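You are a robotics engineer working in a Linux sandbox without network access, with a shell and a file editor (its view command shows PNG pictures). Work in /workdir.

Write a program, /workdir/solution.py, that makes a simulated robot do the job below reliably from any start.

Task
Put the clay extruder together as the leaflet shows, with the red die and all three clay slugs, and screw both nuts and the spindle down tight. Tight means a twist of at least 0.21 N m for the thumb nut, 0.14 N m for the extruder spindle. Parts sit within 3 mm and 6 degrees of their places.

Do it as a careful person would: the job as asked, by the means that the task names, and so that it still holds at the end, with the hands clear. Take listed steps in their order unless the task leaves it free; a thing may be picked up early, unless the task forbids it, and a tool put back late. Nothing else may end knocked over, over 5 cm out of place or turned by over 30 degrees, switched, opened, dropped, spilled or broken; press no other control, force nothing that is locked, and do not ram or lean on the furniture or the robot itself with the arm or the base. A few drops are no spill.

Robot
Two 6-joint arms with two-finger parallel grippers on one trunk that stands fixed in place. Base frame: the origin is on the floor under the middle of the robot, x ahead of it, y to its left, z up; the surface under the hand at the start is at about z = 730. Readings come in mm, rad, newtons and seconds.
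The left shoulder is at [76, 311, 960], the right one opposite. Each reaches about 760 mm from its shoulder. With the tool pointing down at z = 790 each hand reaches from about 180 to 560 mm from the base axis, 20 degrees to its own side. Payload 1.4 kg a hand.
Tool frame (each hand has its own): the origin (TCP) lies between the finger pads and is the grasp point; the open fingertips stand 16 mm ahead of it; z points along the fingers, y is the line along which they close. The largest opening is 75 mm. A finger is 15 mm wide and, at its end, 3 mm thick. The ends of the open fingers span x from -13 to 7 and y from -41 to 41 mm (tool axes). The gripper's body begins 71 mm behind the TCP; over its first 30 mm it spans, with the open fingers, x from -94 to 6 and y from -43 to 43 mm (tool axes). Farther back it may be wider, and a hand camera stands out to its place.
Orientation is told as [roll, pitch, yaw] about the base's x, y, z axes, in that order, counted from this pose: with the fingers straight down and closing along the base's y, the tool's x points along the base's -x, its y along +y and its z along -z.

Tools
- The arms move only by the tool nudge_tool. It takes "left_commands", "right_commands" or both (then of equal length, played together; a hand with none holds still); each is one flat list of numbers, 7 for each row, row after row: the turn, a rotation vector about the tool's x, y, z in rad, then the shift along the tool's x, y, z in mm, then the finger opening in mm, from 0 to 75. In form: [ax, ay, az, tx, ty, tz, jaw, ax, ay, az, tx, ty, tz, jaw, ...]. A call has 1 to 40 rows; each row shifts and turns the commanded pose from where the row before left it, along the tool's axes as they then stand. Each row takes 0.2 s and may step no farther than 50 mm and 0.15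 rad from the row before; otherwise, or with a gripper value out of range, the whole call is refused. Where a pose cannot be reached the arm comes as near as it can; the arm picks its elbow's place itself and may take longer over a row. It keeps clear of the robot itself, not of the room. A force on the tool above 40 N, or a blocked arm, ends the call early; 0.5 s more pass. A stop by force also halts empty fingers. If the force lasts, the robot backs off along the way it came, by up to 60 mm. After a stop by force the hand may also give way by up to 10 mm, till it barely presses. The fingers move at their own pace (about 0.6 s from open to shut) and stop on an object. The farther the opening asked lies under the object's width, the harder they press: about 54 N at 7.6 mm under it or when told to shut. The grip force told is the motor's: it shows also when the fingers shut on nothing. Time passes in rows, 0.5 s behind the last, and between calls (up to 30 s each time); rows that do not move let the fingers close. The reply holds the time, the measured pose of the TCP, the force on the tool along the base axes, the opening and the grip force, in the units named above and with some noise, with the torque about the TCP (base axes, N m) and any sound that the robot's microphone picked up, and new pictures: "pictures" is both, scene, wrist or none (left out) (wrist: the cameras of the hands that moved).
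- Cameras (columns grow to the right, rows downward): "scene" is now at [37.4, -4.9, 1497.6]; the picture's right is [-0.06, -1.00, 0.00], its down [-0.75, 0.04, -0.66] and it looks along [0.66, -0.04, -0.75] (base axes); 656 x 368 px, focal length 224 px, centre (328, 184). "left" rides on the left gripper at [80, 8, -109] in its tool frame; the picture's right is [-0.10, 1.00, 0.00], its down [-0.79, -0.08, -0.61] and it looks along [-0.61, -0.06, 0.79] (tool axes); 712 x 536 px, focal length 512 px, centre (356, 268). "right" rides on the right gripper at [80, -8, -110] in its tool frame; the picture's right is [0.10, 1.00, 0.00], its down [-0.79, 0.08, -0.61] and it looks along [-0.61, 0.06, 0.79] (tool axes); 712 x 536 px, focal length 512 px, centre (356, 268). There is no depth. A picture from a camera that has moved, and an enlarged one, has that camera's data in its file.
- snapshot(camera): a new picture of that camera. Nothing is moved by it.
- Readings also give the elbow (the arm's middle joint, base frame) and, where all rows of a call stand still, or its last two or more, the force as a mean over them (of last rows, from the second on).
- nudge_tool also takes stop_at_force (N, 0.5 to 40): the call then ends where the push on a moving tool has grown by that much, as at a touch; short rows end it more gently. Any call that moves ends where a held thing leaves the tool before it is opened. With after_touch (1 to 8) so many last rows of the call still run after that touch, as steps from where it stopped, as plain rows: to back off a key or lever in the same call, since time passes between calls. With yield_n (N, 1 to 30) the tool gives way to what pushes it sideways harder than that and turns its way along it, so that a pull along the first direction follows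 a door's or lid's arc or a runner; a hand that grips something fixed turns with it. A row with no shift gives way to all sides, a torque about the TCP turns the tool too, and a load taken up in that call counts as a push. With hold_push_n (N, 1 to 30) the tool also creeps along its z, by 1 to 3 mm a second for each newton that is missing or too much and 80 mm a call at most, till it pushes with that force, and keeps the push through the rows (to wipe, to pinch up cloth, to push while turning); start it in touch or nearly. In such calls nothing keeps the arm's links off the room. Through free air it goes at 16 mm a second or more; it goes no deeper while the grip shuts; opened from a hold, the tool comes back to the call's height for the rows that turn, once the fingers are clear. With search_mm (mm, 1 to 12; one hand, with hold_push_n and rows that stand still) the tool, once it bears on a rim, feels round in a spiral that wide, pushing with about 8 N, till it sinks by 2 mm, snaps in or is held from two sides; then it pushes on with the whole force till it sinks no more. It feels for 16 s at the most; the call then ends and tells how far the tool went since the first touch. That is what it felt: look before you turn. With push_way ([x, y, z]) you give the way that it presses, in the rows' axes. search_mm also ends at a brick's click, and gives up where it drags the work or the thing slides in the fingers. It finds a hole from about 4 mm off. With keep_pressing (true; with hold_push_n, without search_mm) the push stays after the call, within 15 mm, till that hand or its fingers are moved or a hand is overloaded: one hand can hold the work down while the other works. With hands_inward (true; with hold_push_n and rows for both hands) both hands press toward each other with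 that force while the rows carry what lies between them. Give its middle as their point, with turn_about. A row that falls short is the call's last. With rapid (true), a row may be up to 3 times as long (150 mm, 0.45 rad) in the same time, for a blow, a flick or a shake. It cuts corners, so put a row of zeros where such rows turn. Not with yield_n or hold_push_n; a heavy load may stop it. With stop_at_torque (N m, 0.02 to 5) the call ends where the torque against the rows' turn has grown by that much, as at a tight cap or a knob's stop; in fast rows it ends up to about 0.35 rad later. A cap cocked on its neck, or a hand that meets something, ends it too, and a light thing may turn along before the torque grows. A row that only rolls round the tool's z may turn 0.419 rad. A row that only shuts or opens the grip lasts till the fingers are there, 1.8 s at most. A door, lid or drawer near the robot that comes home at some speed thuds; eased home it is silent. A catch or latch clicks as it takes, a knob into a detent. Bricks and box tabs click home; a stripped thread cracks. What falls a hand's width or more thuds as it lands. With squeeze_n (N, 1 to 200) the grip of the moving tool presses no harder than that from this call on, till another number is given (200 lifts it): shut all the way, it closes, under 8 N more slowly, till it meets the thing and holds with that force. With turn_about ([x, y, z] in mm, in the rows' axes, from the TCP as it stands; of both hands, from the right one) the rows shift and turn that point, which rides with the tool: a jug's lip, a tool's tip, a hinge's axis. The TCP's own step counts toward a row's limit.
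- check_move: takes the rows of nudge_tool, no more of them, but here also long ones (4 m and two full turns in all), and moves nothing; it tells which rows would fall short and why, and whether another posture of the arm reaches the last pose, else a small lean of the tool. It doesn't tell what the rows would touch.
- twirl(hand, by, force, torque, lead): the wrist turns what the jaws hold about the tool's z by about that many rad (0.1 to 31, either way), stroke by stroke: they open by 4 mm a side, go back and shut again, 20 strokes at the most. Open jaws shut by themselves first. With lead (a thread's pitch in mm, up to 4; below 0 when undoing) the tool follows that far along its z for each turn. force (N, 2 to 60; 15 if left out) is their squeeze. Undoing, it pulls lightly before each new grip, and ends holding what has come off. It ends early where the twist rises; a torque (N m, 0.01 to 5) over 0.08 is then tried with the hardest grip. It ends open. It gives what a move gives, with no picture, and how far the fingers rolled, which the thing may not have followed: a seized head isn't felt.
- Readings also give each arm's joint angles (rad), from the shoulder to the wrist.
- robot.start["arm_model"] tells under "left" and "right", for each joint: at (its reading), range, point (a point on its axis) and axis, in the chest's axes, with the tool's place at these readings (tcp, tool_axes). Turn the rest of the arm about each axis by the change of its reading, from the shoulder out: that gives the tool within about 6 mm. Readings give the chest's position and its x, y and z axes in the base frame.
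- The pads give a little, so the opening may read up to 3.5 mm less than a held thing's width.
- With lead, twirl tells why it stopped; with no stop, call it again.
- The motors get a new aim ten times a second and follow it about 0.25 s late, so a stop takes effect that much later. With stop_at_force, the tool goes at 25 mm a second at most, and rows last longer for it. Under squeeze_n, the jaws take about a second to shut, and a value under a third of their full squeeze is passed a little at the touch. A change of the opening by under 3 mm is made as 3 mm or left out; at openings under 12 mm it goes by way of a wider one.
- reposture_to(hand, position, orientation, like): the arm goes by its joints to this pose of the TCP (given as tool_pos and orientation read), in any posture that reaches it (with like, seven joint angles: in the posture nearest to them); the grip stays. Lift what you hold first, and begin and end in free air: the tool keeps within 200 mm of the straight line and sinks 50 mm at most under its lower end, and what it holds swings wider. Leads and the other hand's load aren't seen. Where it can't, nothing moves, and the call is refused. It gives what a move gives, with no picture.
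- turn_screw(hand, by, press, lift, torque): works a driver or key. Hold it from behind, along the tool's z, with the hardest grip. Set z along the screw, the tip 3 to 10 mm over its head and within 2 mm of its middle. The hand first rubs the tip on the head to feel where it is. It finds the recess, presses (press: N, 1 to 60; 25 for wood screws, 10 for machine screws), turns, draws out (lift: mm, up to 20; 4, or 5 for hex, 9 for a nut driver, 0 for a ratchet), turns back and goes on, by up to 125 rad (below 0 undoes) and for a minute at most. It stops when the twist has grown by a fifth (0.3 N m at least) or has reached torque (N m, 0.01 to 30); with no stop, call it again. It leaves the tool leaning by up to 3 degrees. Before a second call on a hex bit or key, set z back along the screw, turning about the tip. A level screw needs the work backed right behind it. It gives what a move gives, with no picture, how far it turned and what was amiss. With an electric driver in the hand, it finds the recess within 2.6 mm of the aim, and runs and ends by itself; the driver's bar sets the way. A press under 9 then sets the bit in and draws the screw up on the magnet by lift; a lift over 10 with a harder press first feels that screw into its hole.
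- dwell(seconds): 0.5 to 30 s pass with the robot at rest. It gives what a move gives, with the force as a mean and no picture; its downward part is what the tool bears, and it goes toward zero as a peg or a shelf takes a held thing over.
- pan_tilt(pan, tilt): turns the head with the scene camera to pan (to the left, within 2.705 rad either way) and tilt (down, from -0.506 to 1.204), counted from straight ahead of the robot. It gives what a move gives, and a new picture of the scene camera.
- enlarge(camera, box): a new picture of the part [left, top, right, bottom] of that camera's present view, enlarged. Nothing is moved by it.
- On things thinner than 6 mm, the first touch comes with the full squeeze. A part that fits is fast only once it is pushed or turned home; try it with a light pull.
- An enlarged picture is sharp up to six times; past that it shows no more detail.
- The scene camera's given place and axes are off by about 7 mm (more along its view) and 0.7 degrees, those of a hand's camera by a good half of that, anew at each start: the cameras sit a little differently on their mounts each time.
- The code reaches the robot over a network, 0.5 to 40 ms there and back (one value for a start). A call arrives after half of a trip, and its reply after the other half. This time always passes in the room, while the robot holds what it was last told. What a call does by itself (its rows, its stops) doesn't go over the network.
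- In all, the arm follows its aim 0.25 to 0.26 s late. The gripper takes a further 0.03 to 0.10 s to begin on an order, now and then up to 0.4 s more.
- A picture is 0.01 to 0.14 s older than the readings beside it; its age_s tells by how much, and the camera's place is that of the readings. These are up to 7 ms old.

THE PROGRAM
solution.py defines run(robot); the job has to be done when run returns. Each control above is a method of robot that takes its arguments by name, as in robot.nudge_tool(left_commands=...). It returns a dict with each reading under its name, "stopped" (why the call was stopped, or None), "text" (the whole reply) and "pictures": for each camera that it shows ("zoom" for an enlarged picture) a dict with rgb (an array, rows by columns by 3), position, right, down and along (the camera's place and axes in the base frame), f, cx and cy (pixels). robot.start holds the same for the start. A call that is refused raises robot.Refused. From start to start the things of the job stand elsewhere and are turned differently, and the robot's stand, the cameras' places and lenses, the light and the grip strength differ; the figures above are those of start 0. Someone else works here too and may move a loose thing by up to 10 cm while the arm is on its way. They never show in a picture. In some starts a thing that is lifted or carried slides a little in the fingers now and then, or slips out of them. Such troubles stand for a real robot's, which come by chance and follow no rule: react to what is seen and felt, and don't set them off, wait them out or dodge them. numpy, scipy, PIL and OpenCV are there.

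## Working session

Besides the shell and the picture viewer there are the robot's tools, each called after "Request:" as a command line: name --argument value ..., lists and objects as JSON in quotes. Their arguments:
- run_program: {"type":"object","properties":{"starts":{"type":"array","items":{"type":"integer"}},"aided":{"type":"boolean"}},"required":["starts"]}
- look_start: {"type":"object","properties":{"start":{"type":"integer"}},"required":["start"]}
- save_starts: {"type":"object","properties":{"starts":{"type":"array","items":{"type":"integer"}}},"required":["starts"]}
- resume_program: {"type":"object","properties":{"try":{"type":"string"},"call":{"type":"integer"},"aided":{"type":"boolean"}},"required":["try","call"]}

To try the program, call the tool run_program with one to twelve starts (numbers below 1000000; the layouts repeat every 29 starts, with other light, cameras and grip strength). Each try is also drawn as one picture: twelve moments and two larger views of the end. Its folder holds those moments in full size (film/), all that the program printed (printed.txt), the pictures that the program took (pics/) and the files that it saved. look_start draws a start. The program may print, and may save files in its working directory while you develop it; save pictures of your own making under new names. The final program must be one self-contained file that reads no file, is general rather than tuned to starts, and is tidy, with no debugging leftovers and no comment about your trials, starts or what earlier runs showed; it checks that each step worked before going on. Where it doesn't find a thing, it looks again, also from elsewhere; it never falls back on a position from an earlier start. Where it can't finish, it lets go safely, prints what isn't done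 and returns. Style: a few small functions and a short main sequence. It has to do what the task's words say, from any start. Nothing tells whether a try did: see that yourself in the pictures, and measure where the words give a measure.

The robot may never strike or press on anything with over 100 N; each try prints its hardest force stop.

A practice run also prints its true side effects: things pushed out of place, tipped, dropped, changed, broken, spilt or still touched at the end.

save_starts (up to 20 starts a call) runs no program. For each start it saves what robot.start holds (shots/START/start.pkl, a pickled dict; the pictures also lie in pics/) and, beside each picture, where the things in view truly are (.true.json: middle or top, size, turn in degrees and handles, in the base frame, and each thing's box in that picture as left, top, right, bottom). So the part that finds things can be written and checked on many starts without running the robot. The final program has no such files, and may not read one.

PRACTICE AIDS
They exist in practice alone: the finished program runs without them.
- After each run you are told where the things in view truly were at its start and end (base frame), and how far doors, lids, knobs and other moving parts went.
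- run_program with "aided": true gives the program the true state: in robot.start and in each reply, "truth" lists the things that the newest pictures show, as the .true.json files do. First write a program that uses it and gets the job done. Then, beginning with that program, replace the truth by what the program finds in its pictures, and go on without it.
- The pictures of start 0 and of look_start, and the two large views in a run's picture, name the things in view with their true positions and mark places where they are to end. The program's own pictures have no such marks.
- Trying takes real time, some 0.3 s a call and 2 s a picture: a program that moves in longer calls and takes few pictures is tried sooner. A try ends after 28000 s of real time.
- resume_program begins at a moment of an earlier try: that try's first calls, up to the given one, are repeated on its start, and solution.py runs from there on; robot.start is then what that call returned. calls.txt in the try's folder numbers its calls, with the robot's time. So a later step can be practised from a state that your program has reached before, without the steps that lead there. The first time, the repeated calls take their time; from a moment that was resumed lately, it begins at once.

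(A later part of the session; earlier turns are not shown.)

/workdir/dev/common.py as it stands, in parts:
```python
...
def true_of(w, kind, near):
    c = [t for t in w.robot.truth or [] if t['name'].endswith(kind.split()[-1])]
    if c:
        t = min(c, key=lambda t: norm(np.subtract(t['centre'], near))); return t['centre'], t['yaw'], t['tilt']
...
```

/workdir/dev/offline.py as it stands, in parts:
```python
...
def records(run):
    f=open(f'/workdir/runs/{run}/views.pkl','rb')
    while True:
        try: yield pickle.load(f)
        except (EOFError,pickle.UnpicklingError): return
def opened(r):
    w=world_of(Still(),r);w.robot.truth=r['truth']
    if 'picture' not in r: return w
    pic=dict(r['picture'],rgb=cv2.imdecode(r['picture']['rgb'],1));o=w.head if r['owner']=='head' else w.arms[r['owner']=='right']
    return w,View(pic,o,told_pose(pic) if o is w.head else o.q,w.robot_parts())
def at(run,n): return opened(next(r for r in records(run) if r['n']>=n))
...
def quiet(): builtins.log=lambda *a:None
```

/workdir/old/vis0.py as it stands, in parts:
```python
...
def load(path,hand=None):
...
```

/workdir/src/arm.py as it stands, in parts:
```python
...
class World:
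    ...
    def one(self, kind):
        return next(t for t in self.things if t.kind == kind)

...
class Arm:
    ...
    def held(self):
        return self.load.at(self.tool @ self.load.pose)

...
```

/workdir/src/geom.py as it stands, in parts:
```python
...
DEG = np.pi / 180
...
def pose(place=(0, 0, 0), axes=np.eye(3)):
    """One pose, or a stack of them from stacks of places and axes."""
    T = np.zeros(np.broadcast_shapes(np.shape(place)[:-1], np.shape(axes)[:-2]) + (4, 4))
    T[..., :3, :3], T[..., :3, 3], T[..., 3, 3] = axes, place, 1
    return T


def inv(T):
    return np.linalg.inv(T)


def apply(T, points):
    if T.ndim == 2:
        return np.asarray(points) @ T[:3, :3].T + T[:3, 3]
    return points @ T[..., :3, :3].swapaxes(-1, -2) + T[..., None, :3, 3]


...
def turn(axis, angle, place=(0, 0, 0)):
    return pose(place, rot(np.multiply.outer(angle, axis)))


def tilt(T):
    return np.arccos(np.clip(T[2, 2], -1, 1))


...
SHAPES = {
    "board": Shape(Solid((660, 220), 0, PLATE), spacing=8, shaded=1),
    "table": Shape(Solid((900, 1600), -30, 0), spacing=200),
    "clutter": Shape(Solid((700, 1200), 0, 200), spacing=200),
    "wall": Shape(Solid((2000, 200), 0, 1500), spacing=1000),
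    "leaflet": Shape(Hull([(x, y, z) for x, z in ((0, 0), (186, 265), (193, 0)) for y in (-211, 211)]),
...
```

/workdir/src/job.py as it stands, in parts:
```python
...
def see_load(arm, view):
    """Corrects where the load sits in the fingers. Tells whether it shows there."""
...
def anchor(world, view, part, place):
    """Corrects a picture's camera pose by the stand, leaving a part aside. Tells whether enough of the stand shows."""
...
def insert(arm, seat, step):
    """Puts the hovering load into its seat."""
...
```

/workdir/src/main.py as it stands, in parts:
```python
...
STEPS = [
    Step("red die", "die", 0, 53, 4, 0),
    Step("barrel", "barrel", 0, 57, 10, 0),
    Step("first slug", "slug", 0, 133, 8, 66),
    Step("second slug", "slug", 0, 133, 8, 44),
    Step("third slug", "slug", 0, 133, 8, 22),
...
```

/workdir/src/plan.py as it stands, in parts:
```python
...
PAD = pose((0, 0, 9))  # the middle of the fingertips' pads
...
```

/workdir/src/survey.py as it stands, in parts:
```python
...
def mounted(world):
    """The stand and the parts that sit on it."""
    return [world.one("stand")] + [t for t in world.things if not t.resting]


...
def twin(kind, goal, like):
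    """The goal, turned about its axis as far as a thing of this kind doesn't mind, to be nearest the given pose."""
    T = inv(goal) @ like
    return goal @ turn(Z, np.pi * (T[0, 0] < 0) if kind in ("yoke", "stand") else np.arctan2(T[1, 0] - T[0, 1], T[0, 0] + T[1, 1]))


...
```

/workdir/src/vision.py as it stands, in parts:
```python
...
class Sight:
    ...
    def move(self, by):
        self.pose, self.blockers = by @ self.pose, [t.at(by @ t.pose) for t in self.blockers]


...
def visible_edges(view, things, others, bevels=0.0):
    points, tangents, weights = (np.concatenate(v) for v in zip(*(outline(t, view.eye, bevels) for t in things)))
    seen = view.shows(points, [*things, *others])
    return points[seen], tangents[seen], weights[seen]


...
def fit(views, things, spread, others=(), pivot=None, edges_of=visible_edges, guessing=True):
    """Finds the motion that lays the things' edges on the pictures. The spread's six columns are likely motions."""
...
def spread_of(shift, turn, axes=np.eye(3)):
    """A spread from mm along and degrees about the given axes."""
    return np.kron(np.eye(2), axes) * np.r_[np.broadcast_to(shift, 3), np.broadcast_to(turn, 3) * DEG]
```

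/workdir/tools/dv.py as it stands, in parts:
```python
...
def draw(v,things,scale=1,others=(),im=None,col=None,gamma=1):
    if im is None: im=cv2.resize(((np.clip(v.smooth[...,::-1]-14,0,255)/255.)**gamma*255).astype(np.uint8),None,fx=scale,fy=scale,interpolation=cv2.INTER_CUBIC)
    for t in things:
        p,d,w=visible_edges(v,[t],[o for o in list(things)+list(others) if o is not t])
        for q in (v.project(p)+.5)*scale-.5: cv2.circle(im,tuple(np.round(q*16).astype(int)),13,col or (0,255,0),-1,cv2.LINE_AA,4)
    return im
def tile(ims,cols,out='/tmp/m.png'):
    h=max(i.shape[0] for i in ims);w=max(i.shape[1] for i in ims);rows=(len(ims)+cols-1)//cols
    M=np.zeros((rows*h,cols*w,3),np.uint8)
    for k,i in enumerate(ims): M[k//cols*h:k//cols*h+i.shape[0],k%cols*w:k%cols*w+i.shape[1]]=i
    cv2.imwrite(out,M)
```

```bash
cd /workdir && cat dev/common.py dev/offline.py dev/dry.py dev/vw.py tools/lg.sh tools/ed.py tools/build.py; ls dev tools runs | head -120
```

```text
from main import *
import pickle, time, traceback, sys, os, json
np.set_printoptions(suppress=True, precision=2, linewidth=200)
LOGF = open('log.txt', 'w') if __name__ != 'common' else None
VIEWF = open('views.pkl', 'wb') if LOGF else None
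def log(*a):
    print(*a, file=LOGF, flush=True)
def short(t): return t['name'].split()[-1]
class Proxy:
    def __init__(s, robot):
        s._r = robot; s.start = robot.start; s.Refused = robot.Refused; s.n = 0; s.truth = robot.start.get('truth'); s.known = {}
    def __getattr__(s, name):
        def f(**k):
            t = time.time(); r = getattr(s._r, name)(**k); s.n += 1
            if r.get('truth'): s.truth = r['truth']
            h = 'left' if 'left_commands' in k or k.get('hand') == 'left' or k.get('camera') == 'left' else 'right'
            o = {a: (len(b) // 7 if 'commands' in a else b) for a, b in k.items()}
            extra = ' | '.join(l for l in r['text'].split('\n') if not l.startswith(('clock','left_','right_','chest','head pan','truth')) and 'joints allow' not in l)[:400]
            if name in ('snapshot', 'enlarge'): log(f"#{s.n} {name} {k['camera']} [{time.time()-t:.1f}s]")
            else: log(f"#{s.n} {name} {o} t={r.get('clock')} {r.get(h+'_tool_pos')} F{r.get(h+'_wrist_force')} M{r.get(h+'_wrist_torque')} o={r.get(h+'_opening')} g={r.get(h+'_finger_force')} {r.get('stopped')} {extra} [{time.time()-t:.1f}s]")
            return r
        return f
def state_of(w):
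    lens = lambda o: dict(o.lens, rgb=o.lens['rgb'].shape)
    return dict(n=w.robot.n, arms=[(a.errors, a.mount, a.jaw, a.load and (a.load.kind, a.load.pose), a.aim) for a in w.arms], head=w.head.errors,
                things=[(t.kind, t.pose, t.resting) for t in w.things], lens=[lens(o) for o in (w.head, *w.arms)], truth=w.robot.truth,
                readings={a: b for a, b in w.readings.items() if a not in ('pictures', 'text', 'truth', 'arm_model')})
def world_of(robot, st):
    first = robot.start; robot.n = st['n']
    pics = {k: dict(l, rgb=np.zeros(l['rgb'], np.uint8)) for k, l in zip(('scene', 'left', 'right'), st['lens'])}
    robot.start = dict(st['readings'], pictures=pics)
    w = World(robot); robot.start = first; w.head.errors = st['head']
    for a, (e, m, j, l, aim) in zip(w.arms, st['arms']): a.errors, a.mount, a.jaw, a.load, a.aim = e, m, j, l and Thing(*l, resting=False), aim
    w.things = [Thing(k, T, resting=r) for k, T, r in st['things']]
    return w
def checkpoint(w, tag):
    if LOGF: pickle.dump(state_of(w), open(f'state_{w.robot.n}.pkl', 'wb')); log('CHECKPOINT', tag, w.robot.n, round(time.process_time()))
def restore(robot, run, n): return world_of(robot, pickle.load(open(f'/workdir/runs/{run}/state_{n}.pkl', 'rb')))
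if LOGF:
    _init = View.__init__
    def _record(s, picture, owner, stance, blockers):
        _init(s, picture, owner, stance, blockers)
        png = cv2.imencode('.png', np.clip(picture['rgb'], 0, 255).astype(np.uint8), [cv2.IMWRITE_PNG_COMPRESSION, 1])[1]
        pickle.dump(dict(state_of(owner.world), picture=dict(picture, rgb=png), owner=getattr(owner, 'name', 'head'), by=sys._getframe(2).f_code.co_name), VIEWF); VIEWF.flush()
    View.__init__ = _record
def truth_things(truth):
    out = []
    for t in truth:
        k = short(t)
        if k not in SHAPES or k == 'leaflet': continue
        T = turn(Z, t['yaw'] * DEG, t['centre']) @ pose((0, 0, -t['size'][2] / 2))
        th = Thing(k, T); th.tilt = t['tilt']; out.append(th)
        if k == 'board': out.append(Thing('holder', T @ pose((287, -37, 12))))
    return out
def show(T): return f"{T[:3,3]} z{T[:3,2]/DEG} yaw {heading(T[:3,0])/DEG:.1f}"
def true_of(w, kind, near):
    c = [t for t in w.robot.truth or [] if t['name'].endswith(kind.split()[-1])]
    if c:
        t = min(c, key=lambda t: norm(np.subtract(t['centre'], near))); return t['centre'], t['yaw'], t['tilt']
def versus(w, t):
    r = true_of(w, t.kind, t.middle)
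    return f"{t.kind} {t.middle.round(1)} tilt {tilt(t.pose) / DEG:.0f}" + (f" TRUE d{(t.middle - r[0]).round(1)} tilt {r[2]}" if r else '')
def true_off(w, kind, seat):
    """the true place of the part's foot against the seat, by way of the true stand"""
    st = true_of(w, 'stand', seat[:3, 3])
    if not st: return ''
    mine = w.one('stand'); T = twin('stand', turn(Z, st[1] * DEG, st[0]) @ pose((0, 0, -92)), mine.pose) @ inv(mine.pose) @ seat
    r = true_of(w, kind, apply(T, SHAPES[kind].middle))
    return r and f"TRUE {(r[0] - apply(T, SHAPES[kind].middle)).round(1)} yaw {r[1]} tilt {r[2]} stand {st}"
def report(w):
    st = true_of(w, 'stand', np.zeros(3))
    if not st: return ''
    T = inv(turn(Z, st[1] * DEG, st[0]) @ pose((0, 0, -92)))
    return ' '.join(f"{short(t)}{apply(T, t['centre']).round().astype(int).tolist()}/{t['tilt']}" for t in w.robot.truth if short(t) in GRIPS and norm(apply(T, t['centre'])[:2]) < 70)
job = run
def run(robot):
    p = Proxy(robot)
    try: (main if 'main' in globals() else job)(p)
    except Exception: print(traceback.format_exc()[-900:])
import sys,json,pickle,time,builtins;sys.path[:0]=['/workdir/src','/workdir/dev','/workdir/tools']
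builtins.log=print
import common
from common import *
builtins.versus=versus;builtins.true_of=true_of;builtins.checkpoint=lambda *a:None;builtins.show=show;builtins.true_off=true_off
from dv import draw,tile
class Still:
    start=None;truth=None
def records(run):
    f=open(f'/workdir/runs/{run}/views.pkl','rb')
    while True:
        try: yield pickle.load(f)
        except (EOFError,pickle.UnpicklingError): return
def opened(r):
    w=world_of(Still(),r);w.robot.truth=r['truth']
    if 'picture' not in r: return w
    pic=dict(r['picture'],rgb=cv2.imdecode(r['picture']['rgb'],1));o=w.head if r['owner']=='head' else w.arms[r['owner']=='right']
    return w,View(pic,o,told_pose(pic) if o is w.head else o.q,w.robot_parts())
def at(run,n): return opened(next(r for r in records(run) if r['n']>=n))
def state(run,n): return opened(pickle.load(open(f'/workdir/runs/{run}/state_{n}.pkl','rb')))
def quiet(): builtins.log=lambda *a:None
import sys;sys.path.insert(0,'/workdir/dev')
from scenes import *
for n in map(int,sys.argv[1:]):
    f=f'/tmp/world{n}.pkl';w,v=scene(n)
    if not os.path.exists(f):
        Search(w,v).find('board');s=Search(w,v)
        for k in LOOKS: s.find(k)
        pickle.dump([(t.kind,t.pose) for t in w.things],open(f,'wb'));print(n,'found:',__import__('tsurvey').compare(w))
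    w.things=[Thing(*t) for t in pickle.load(open(f,'rb'))];w.things.append(Thing('wall',pose((500,w.one('board').middle[1]-740,0))))
    out=f'{n:2d}';t0=time.process_time()
    for st in STEPS:
        seat=w.one('stand').pose@pose((st.x,0,st.z));parts=[t for t in w.things if t.kind==st.kind and t.resting]
        if not parts: out+=f' {st.kind} MISSING';w.things.append(Thing(st.kind,shifted(seat,-st.fall*Z),resting=False));continue
        c=choose([t for p in parts for t in takes(w,p)],seat,st.hover);out+=f' {st.kind[:3]} {c.arm.name[0] if c.arm else "-"}{c.merit:.1f}'
        if c.merit<.4:
            m,c2,rest=max((choose_relay(w,p,seat,st.hover) for p in parts),key=lambda f:f[0]);out+=f'(RELAY {m:.1f})'
            c=c2 or c
        w.things.remove(c.part or parts[0]);p=Thing(st.kind,shifted(seat,-st.fall*Z),resting=False);w.things.append(p)
        if st.kind in THREADS:
            try: a=longest_arc(w,p);out+=f'[{a.arm.name[0]}{4*len(a.yaws)-4}]'
            except Trouble: out+='[NO ARC]'
            p.pose=shifted(p.pose,-THREADS[st.kind].length*Z)
    print(out,f'{time.process_time()-t0:.0f}s',flush=True)
"""vw.py run n n n ... : recorded views with the believed load/mounted things"""
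import sys;sys.path.insert(0,'/workdir/dev')
from offline import *
ims=[];args=sys.argv[1:]
for spec in args:
    run,ns=spec.split(':');ns=[int(n) for n in ns.split(',')]
    for r in records(run):
        if r['n']>max(ns): break
        if r['n'] in ns:
            w,v=opened(r);held=[a.held for a in w.arms if a.load]
            im=draw(v,held+([] if held else standing(w.things)),1,w.things if held else (),gamma=.7)
            s=min(370/im.shape[0],500/im.shape[1]) if r['owner']!='head' else 1000/im.shape[1];im=cv2.resize(im,None,fx=s,fy=s,interpolation=cv2.INTER_AREA)
            cv2.putText(im,f"{r['n']} {r['by']}",(4,16),0,.55,(0,255,255),1);ims.append(im)
tile(ims,3 if max(i.shape[1] for i in ims)<600 else 1)
#!/bin/bash
# compact view of a run's log: lg.sh run [first line]
tail -n +${2:-1} /workdir/runs/$1/log.txt | grep -v -E "^#[0-9]+ (snapshot|enlarge)" | sed -E "s/nudge_tool \{'(l|r)[a-z]+_commands': /\1/; s/ None  ?\[.*//; s/, /,/g" | cut -c1-${3:-200}
def sub(f,a,b,n=1):
    s=open(f).read(); assert s.count(a)>=1,(f,a); assert n==0 or s.count(a)==n,(f,a,s.count(a)); open(f,'w').write(s.replace(a,b))
def cut(f,a,b,new):
    s=open(f).read(); i=s.index(a); j=s.index(b,i) if b else len(s); open(f,'w').write(s[:i]+new+s[j:])
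V,G,S,A,P,J,M,W,C,K=(f'/workdir/src/{n}.py' for n in 'vision geom survey arm plan job main screw calib kin'.split())
import sys,re
"""build.py main.py [final]: concatenates the modules into solution.py"""
import os
order=['geom','kin','vision','arm','calib','survey','plan','job','screw','main']
out=[]
names=[f'/workdir/src/{n}.py' for n in order if os.path.exists(f'/workdir/src/{n}.py')]+sys.argv[1:]
for n in names:
    s=re.sub(r'^from \w+ import \*\n','',open(n).read(),flags=re.M).strip('\n')
    out.append(s)
open('/workdir/solution.py','w').write('\n\n\n'.join(out)+'\n')
compile(open('/workdir/solution.py').read(),'solution.py','exec');print('built',sum(o.count('\n')+3 for o in out),'lines')
dev:
armdata.py
armfit.py
common.py
common_old.py
dry.py
exp1.py
exp10.py
exp11.py
exp12.py
exp13.py
exp2.py
exp3.py
exp4.py
exp5.py
exp6.py
exp7.py
exp8.py
exp9.py
feas.py
feas2.py
offline.py
scenes.py
tlook.py
tsurvey.py
vw.py

runs:
003_start0
004_start0
005_start0
006_start0
007_start0
007_start10
007_start14
007_start22
007_start28
007_start7
008_start14
009_start14
010_start14
011_start14
012_start14
013_start14
014_start22
015_start22
016_start22
017_start22
018_start22
019_start22
020_start22
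021_start22
022_start22
023_start22
024_start22
025_start22
026_start22
027_start22
028_start14
028_start24
029_start0
029_start1
029_start10
029_start11
029_start2
029_start3
029_start4
029_start5
029_start6
029_start7
029_start8
029_start9
030_start12
030_start13
030_start15
030_start16
030_start17
030_start18
030_start19
030_start9
031_start20
031_start21
031_start22
031_start23
031_start25
031_start26
031_start27
031_start28
032_start1
032_start14
032_start15
032_start2
032_start26
032_start9
033_start17
033_start2
033_start22
034_start1
034_start11
034_start13
034_start14
034_start15
034_start18
034_start24
034_start25
034_start4
034_start5
034_start7
034_start9

tools:
P.pkl
allscenes.py
build.py
cal_0.pkl
cal_14.pkl
calib_data.py
cmd.py
dims.py
dims2.py
```

```bash
cd /workdir && cat tools/dv.py | head -50; cat > dev/pairs.py <<'EOF'
"""collects the recorded picture pairs of sight_load"""
import sys;sys.path.insert(0,'/workdir/dev')
from offline import *
import glob
out=[]
for run in sys.argv[1:]:
    group=None
    for r in records(run):
        if r['by']=='sight_load': group=[r];out.append((run,group))
        elif r['by']=='second_view' and group is not None: group.append(r)
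        else: group=None
for i,(run,g) in enumerate(out):
    pickle.dump((run,g),open(f'/tmp/pairs/{run}_{g[0]["n"]:04d}.pkl','wb'))
print(len(out))
EOF
mkdir -p /tmp/pairs && OMP_NUM_THREADS=1 python dev/pairs.py $(ls runs | grep -E "^03[34]_") && du -sh /tmp/pairs; df -h /tmp | tail -1
```

```text
import sys,json,glob,pickle,os,time
sys.path.insert(0,'/workdir/src')
from arm import *
np.set_printoptions(suppress=True,precision=2,linewidth=200)
class Fixed:
    errors=None;BERTH=.1
    def camera_at(s,T,e): return T
def mkview(rgb,T,f=512,blockers=()): return View(dict(rgb=rgb,f=f,cx=rgb.shape[1]/2,cy=rgb.shape[0]/2),Fixed(),T,list(blockers))
def loadpic(path):
    pic=json.load(open(path.replace('.png','.json')));pic['rgb']=cv2.imread(path)[...,::-1].copy();return pic
def draw(v,things,scale=1,others=(),im=None,col=None,gamma=1):
    if im is None: im=cv2.resize(((np.clip(v.smooth[...,::-1]-14,0,255)/255.)**gamma*255).astype(np.uint8),None,fx=scale,fy=scale,interpolation=cv2.INTER_CUBIC)
    for t in things:
        p,d,w=visible_edges(v,[t],[o for o in list(things)+list(others) if o is not t])
        for q in (v.project(p)+.5)*scale-.5: cv2.circle(im,tuple(np.round(q*16).astype(int)),13,col or (0,255,0),-1,cv2.LINE_AA,4)
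    return im
def tile(ims,cols,out='/tmp/m.png'):
    h=max(i.shape[0] for i in ims);w=max(i.shape[1] for i in ims);rows=(len(ims)+cols-1)//cols
    M=np.zeros((rows*h,cols*w,3),np.uint8)
    for k,i in enumerate(ims): M[k//cols*h:k//cols*h+i.shape[0],k%cols*w:k%cols*w+i.shape[1]]=i
    cv2.imwrite(out,M)
362
366M	/tmp/pairs
/dev/vda        252G  7.2G   74G   9% /
```

```bash
cd /workdir && cat > dev/tpairs.py <<'EOF'
import sys;sys.path.insert(0,'/workdir/dev')
from offline import *
import glob
def load_pair(f):
    run,g=pickle.load(open(f,'rb'))
    w,first=opened(g[0]);arm=first.owner
    if not arm.load: return None
    step=STEPS[len(mounted(w))-1];seat=w.one('stand').pose@pose((step.x,0,step.z))
    truth={t['name']:t for r in g for t in r['truth'] or []}
    return run,g,w,arm,first,seat
def views_of(g,w,arm,first,seat):
    views=[first] if anchor(w,first,arm.held,seat[:3,3]) else []
    for r in g[1:]:
        _,v=opened(r)
        if anchor(w,v,arm.held,seat[:3,3]): views.append(v)
    return views
def truth_error(w,g,kind,T):
    """error of the believed middle against the true one (stand axes), true tilt, believed tilt"""
    w.robot.truth=[t for r in g[::-1] for t in r['truth'] or []]
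    st=true_of(w,'stand',T[:3,3])
    if not st: return None
    mine=w.one('stand');M=twin('stand',turn(Z,st[1]*DEG,st[0])@pose((0,0,-92)),mine.pose)@inv(mine.pose)@T
    r=true_of(w,kind,apply(M,SHAPES[kind].middle))
    return r and (apply(M,SHAPES[kind].middle)-r[0],r[2],tilt(M)/DEG)
if __name__=='__main__':
    quiet();out={}
    for f in sorted(glob.glob('/tmp/pairs/*.pkl'))[int(sys.argv[1])::2]:
        x=load_pair(f)
        if not x: continue
        run,g,w,arm,first,seat=x
        see_load(arm,first);views=views_of(g,w,arm,first,seat)
        if len(views)<2: continue
        tool=first.pose@inv(arm.mount);pad,held=(tool@PAD)[:3,3],arm.load.at(tool@arm.load.pose)
        found=fit(views,[held],spread_of(2,[0.7,2,0.7],tool[:3,:3]),w.things,pivot=pad)
        e=truth_error(w,g,held.kind,found.move@held.pose)
        pitch=np.arctan2(-inv(arm.load.pose)[2,0],-inv(arm.load.pose)[2,2])/DEG
        out[f]=(held.kind,found.score,e,pitch)
    pickle.dump(out,open(f'/tmp/base{sys.argv[1]}.pkl','wb'))
EOF
export OMP_NUM_THREADS=1; time (python dev/tpairs.py 0 & python dev/tpairs.py 1; wait)
python - <<'EOF'
import pickle,numpy as np
np.set_printoptions(suppress=True,precision=1)
o={**pickle.load(open('/tmp/base0.pkl','rb')),**pickle.load(open('/tmp/base1.pkl','rb'))}
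for k in 'die barrel slug piston yoke nut spindle'.split():
    r=[(f,v) for f,v in sorted(o.items()) if v[0]==k and v[2]]
    e=np.array([v[2][0] for f,v in r]);s=np.array([v[1] for f,v in r])
    print(k,len(r),'score',np.percentile(s,[0,10,50,100]).round(2).tolist(),'med',np.median(e,0),'p90',np.percentile(abs(e),90,axis=0))
    for f,v in r:
        if np.abs(v[2][0]).max()>1.5 or abs(v[2][1]-v[2][2])>3: print('    ',f[11:-4],round(v[1],2),v[2][0],'tilt',v[2][1],round(v[2][2]),'pitch',round(v[3]))
EOF
```

```text
die 30 score [0.79, 0.81, 0.9, 0.98] med [-0.  -0.1 -0.1] p90 [0.5 0.6 0.6]
barrel 35 score [0.75, 0.83, 0.89, 0.95] med [-0.  -0.1 -0.1] p90 [0.6 0.6 0.4]
slug 153 score [0.34, 0.5, 0.85, 0.99] med [-0.4 -0.4 -0.2] p90 [3.2 2.2 7.2]
     033_start22_0163 0.8 [-1.6 -0.4 -0.1] tilt 1 0 pitch 45
     034_start13_0263 0.66 [-0.6 -1.1  0.6] tilt 17 1 pitch 54
     034_start13_0267 0.58 [-1.7 -0.8  0.4] tilt 16 1 pitch 54
     034_start13_0275 0.61 [ 0.9 -1.  -4.3] tilt 16 2 pitch 54
     034_start13_0278 0.61 [-1.  -1.2  0.1] tilt 16 1 pitch 55
     034_start13_0285 0.47 [ 0.4 -1.   0.7] tilt 15 0 pitch 56
     034_start13_0288 0.66 [-0.9 -1.5  0.1] tilt 15 1 pitch 57
     034_start13_0295 0.57 [-0.6 -1.   1. ] tilt 14 1 pitch 57
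     034_start13_0298 0.63 [-1.5 -0.8  0.6] tilt 14 0 pitch 57
     034_start13_0305 0.5 [-0.5 -1.2  1.4] tilt 14 1 pitch 58
     034_start13_0308 0.67 [-1.4 -0.9 -0.1] tilt 14 1 pitch 58
     034_start13_0314 0.58 [-0.2 -1.5  0.6] tilt 14 3 pitch 56
     034_start14_0335 0.54 [ 0.1 -0.4 -1.3] tilt 118 23 pitch 91
     034_start14_0339 0.53 [-0.2  0.6 -2.8] tilt 93 5 pitch 89
     034_start14_0343 0.56 [-0.1  2.2 -3. ] tilt 95 4 pitch 88
     034_start15_0181 0.79 [-1.7  0.4 -0.1] tilt 0 0 pitch 40
     034_start1_0205 0.53 [ 2.4 -2.8 -1.2] tilt 23 1 pitch 54
     034_start1_0213 0.54 [ 5.3 -4.8 -0.6] tilt 24 25 pitch 29
     034_start1_0216 0.5 [ 5.  -4.5 -0.8] tilt 24 26 pitch 27
     034_start1_0219 0.52 [ 3.1 -2.6 -3.3] tilt 49 1 pitch 28
     034_start1_0225 0.58 [ 4.8 -4.4 -3. ] tilt 49 1 pitch 27
     034_start1_0228 0.58 [ 1.5 -2.2 -0.2] tilt 50 3 pitch 30
     034_start1_0231 0.59 [ 2.3 -3.4 -0. ] tilt 49 1 pitch 30
     034_start1_0238 0.73 [ 0.4 -2.5 -0.4] tilt 47 2 pitch 30
     034_start1_0282 0.5 [ 0.9 -2.  -0.2] tilt 21 9 pitch 53
     034_start1_0285 0.55 [-2.   1.5 -7.7] tilt 42 4 pitch 52
     034_start1_0294 0.55 [-2.1  1.8 -7.2] tilt 46 0 pitch 54
     034_start1_0297 0.47 [-1.5  2.2 -6.4] tilt 45 4 pitch 54
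     034_start1_0300 0.45 [-3.1  1.9 -9.7] tilt 42 3 pitch 53
     034_start1_0303 0.52 [-2.5  2.1 -7. ] tilt 42 2 pitch 55
     034_start1_0312 0.58 [-2.5  3.  -6.9] tilt 46 3 pitch 56
     034_start1_0315 0.52 [-3.   2.8 -7.6] tilt 45 3 pitch 57
     034_start1_0318 0.57 [-3.2  1.4 -5.5] tilt 43 3 pitch 59
     034_start1_0321 0.51 [-2.6  1.7 -7.9] tilt 44 4 pitch 59
     034_start1_0330 0.49 [ 4.9 -3.8 -6.9] tilt 48 2 pitch 57
     034_start1_0333 0.56 [-3.1  0.8 -7.8] tilt 46 2 pitch 57
     034_start1_0336 0.46 [-3.3 -0.1 -8.2] tilt 46 3 pitch 57
     034_start1_0339 0.51 [-4.1  0.2 -6.7] tilt 44 4 pitch 60
     034_start1_0348 0.61 [-3.8  1.8 -7.2] tilt 47 1 pitch 63
     034_start1_0351 0.5 [-3.8  1.9 -8.1] tilt 46 5 pitch 63
     034_start1_0354 0.58 [-3.3 -0.2 -4.1] tilt 43 0 pitch 61
     034_start1_0357 0.58 [-3.5  0.7 -7. ] tilt 44 5 pitch 58
     034_start1_0366 0.49 [ -0.5  -1.4 -13. ] tilt 50 1 pitch 56
     034_start1_0416 0.41 [ 1.8 -2.4 -7.3] tilt 42 1 pitch 57
     034_start1_0426 0.48 [-21.7   9.3 -16.3] tilt 31 7 pitch 62
     034_start1_0429 0.43 [-20.5   8.2  -9.2] tilt 25 7 pitch 61
     034_start1_0432 0.47 [-4.6  2.5  9.1] tilt 20 4 pitch 61
     034_start1_0435 0.44 [ 2.6 -0.8  3. ] tilt 20 2 pitch 62
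     034_start1_0441 0.48 [ 2.4 -1.3 -0.4] tilt 20 10 pitch 54
     034_start1_0444 0.41 [ 3.8 -1.5  8.7] tilt 20 8 pitch 55
     034_start1_0447 0.34 [-24.2  14.5  10.5] tilt 20 22 pitch 75
     034_start24_0209 0.59 [-0.9 -0.7  0.8] tilt 18 1 pitch 55
     034_start24_0214 0.6 [-0.7 -1.1  0.3] tilt 18 0 pitch 55
piston 20 score [0.69, 0.75, 0.82, 0.91] med [-0.2 -0.2 -0. ] p90 [0.8 1.2 1.3]
     033_start2_0419 0.79 [ 0.5 -0.1 -2.3] tilt 2 1 pitch -48
     034_start7_0420 0.81 [-0.1 -0.4 -1.7] tilt 0 1 pitch -12
yoke 41 score [0.36, 0.52, 0.78, 0.93] med [-0.5 -0.1  0.1] p90 [1.6 1.1 9.4]
     033_start22_0338 0.89 [-2.  -0.2  0.4] tilt 0 0 pitch 55
     034_start15_0407 0.7 [-1.6  0.2  0.4] tilt 0 0 pitch 56
     034_start15_0410 0.7 [-1.5  0.4  0.5] tilt 1 1 pitch 56
     034_start15_0413 0.76 [-1.8  0.8  0.4] tilt 1 1 pitch 56
     034_start15_0420 0.45 [ 4.1 -0.  -7.7] tilt 4 6 pitch 62
     034_start15_0423 0.55 [ -0.2  -1.6 -15. ] tilt 2 3 pitch 65
     034_start15_0426 0.44 [ -1.2  -2.4 -19. ] tilt 2 6 pitch 65
     034_start15_0429 0.36 [ -0.6  -1.7 -22. ] tilt 4 1 pitch 65
     034_start24_0484 0.56 [-2.6 -0.3  5.7] tilt 2 5 pitch 53
     034_start24_0487 0.51 [-0.3  0.8  9.8] tilt 5 3 pitch 53
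     034_start24_0490 0.52 [ 0.1 -1.1  9.4] tilt 7 1 pitch 53
     034_start24_0493 0.55 [-0.4 -0.1  9.2] tilt 6 2 pitch 53
     034_start4_0430 0.74 [ 0.4  3.  -0.6] tilt 1 0 pitch 40
nut 60 score [0.51, 0.62, 0.71, 0.81] med [-0.2 -0.6  0.1] p90 [1.5 2.1 3.8]
     033_start22_0388 0.58 [ 0.6 -1.6  0.5] tilt 4 1 pitch -42
     033_start22_0395 0.64 [-1.1 -0.   0.3] tilt 6 1 pitch -41
     033_start2_0538 0.55 [ -1.5   0.5 -18. ] tilt 6 0 pitch -27
     033_start2_0542 0.56 [ -1.8  -0.4 -18.4] tilt 6 0 pitch -27
     033_start2_0547 0.62 [ -1.4  -0.9 -18.3] tilt 6 0 pitch -27
     034_start11_0586 0.63 [-2.   0.5  0.4] tilt 3 1 pitch 19
     034_start15_0670 0.69 [ 0.1 -2.5  2.4] tilt 6 1 pitch -19
     034_start15_0678 0.67 [-0.3 -2.2  3.3] tilt 6 2 pitch -20
     034_start15_0681 0.68 [-0.  -1.9  2.6] tilt 6 1 pitch -21
     034_start15_0690 0.71 [ 0.3 -1.9  2.9] tilt 0 3 pitch -22
     034_start15_0693 0.7 [ 0.7 -1.6  3.9] tilt 0 3 pitch -22
     034_start15_0696 0.68 [ 0.7 -1.9  0.9] tilt 6 4 pitch -22
     034_start15_0699 0.71 [ 0.9 -2.5  3.4] tilt 3 0 pitch -22
     034_start15_0708 0.73 [ 1.5 -2.2 -0.1] tilt 0 0 pitch -24
     034_start15_0711 0.73 [ 0.7 -1.2  2.7] tilt 0 0 pitch -23
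     034_start15_0717 0.72 [ 1.5 -2.   0. ] tilt 1 1 pitch -24
     034_start15_0720 0.74 [ 1.3 -2.   3.8] tilt 7 2 pitch -23
     034_start15_0723 0.75 [ 0.8 -2.   4.7] tilt 7 2 pitch -23
     034_start15_0726 0.77 [ 1.1 -1.8  4.6] tilt 8 1 pitch -22
     034_start15_0736 0.73 [ 1.3 -1.5  3.3] tilt 0 1 pitch -24
     034_start1_0892 0.66 [ 2.  -0.9  0.4] tilt 0 0 pitch 60
     034_start4_0646 0.51 [-0.2 -2.6 -0.2] tilt 4 1 pitch -40
     034_start4_0655 0.57 [-0.3 -1.7 -0.3] tilt 4 2 pitch -40
     034_start4_0658 0.61 [ 0.3 -2.   0.9] tilt 4 1 pitch -40
     034_start4_0664 0.74 [-0.2 -2.1  0.1] tilt 0 1 pitch -40
     034_start4_0667 0.72 [-0.2 -2.9  0.2] tilt 0 1 pitch -40
     034_start4_0674 0.75 [-1.8 -0.7  0.2] tilt 0 0 pitch -40
     034_start7_0670 0.81 [-1.7  0.7 -0.1] tilt 2 2 pitch 11
     034_start7_0677 0.73 [-1.6  0.7  0.1] tilt 0 1 pitch 11
     034_start9_0642 0.7 [-1.4 -1.6 -0.3] tilt 0 0 pitch 30
spindle 23 score [0.46, 0.59, 0.67, 0.73] med [-1.5  0.8  1. ] p90 [2.  1.4 5.6]
     033_start22_0705 0.58 [-0.5 -1.6  0.8] tilt 1 1 pitch 70
     034_start5_0794 0.66 [-0.  -1.7  0.5] tilt 0 1 pitch 72
     034_start7_0809 0.63 [-1.9  0.7  5.6] tilt 0 1 pitch -50
     034_start7_0820 0.67 [-1.5  0.7  5.7] tilt 0 0 pitch -50
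     034_start7_0824 0.64 [-2.1  0.9  4.2] tilt 0 0 pitch -49
     034_start7_0831 0.67 [-1.7  0.8  5.6] tilt 0 0 pitch -50
     034_start7_0834 0.67 [-2.   0.9  5.3] tilt 0 0 pitch -50
     034_start7_0841 0.69 [-1.7  1.   5.5] tilt 0 0 pitch -50
     034_start7_0844 0.66 [-2.   0.8  4.9] tilt 0 0 pitch -50
     034_start7_0852 0.68 [-1.8  1.   5.4] tilt 0 0 pitch -50
     034_start7_0855 0.66 [-1.8  0.6  5.1] tilt 0 0 pitch -50
     034_start7_0861 0.66 [-1.5  0.7  3.7] tilt 0 0 pitch -51
     034_start7_0912 0.71 [-1.7  1.   0.5] tilt 1 1 pitch -60
     034_start7_0917 0.73 [-1.6  0.8 -0.1] tilt 0 0 pitch -60
     034_start7_0920 0.71 [-1.6  1.4 -0.2] tilt 0 0 pitch -60
real	2m8.484s
user	4m2.993s
sys	0m8.075s
```

```bash
cd /workdir && cat > dev/vpair.py <<'EOF'
import sys;sys.path.insert(0,'/workdir/dev')
from tpairs import *
quiet();ims=[]
for name in sys.argv[1:]:
    run,g,w,arm,first,seat=load_pair(f'/tmp/pairs/{name}.pkl')
    see_load(arm,first);views=views_of(g,w,arm,first,seat)
    tool=first.pose@inv(arm.mount);pad,held=(tool@PAD)[:3,3],arm.load.at(tool@arm.load.pose)
    found=fit(views,[held],spread_of(2,[0.7,2,0.7],tool[:3,:3]),w.things,pivot=pad)
    T=found.move@held.pose;e=truth_error(w,g,held.kind,T)
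    for v in views:
        s=min(480/v.size[1],600/v.size[0])
        im=draw(v,[held.at(T)],s,w.things,gamma=.6)
        ims.append(im)
    print(name,found.score,e,[ (round(fit([v],[held.at(T)],spread_of(.01,.01),w.things,guessing=False).score,2),round(visible_edges(v,[held.at(T)],w.things)[2].sum())) for v in views])
tile(ims,2)
EOF
OMP_NUM_THREADS=1 python dev/vpair.py 034_start7_0820 034_start15_0723
```

```text
034_start7_0820 0.674212333430856 (array([-1.54,  0.69,  5.7 ]), 0, np.float64(0.06504974764173284)) [(np.float64(0.97), 204), (np.float64(0.45), 265)]
034_start15_0723 0.7485020424624288 (array([ 0.81, -1.96,  4.65]), 7, np.float64(2.253985362071131)) [(np.float64(0.84), 101), (np.float64(0.67), 130)]
```

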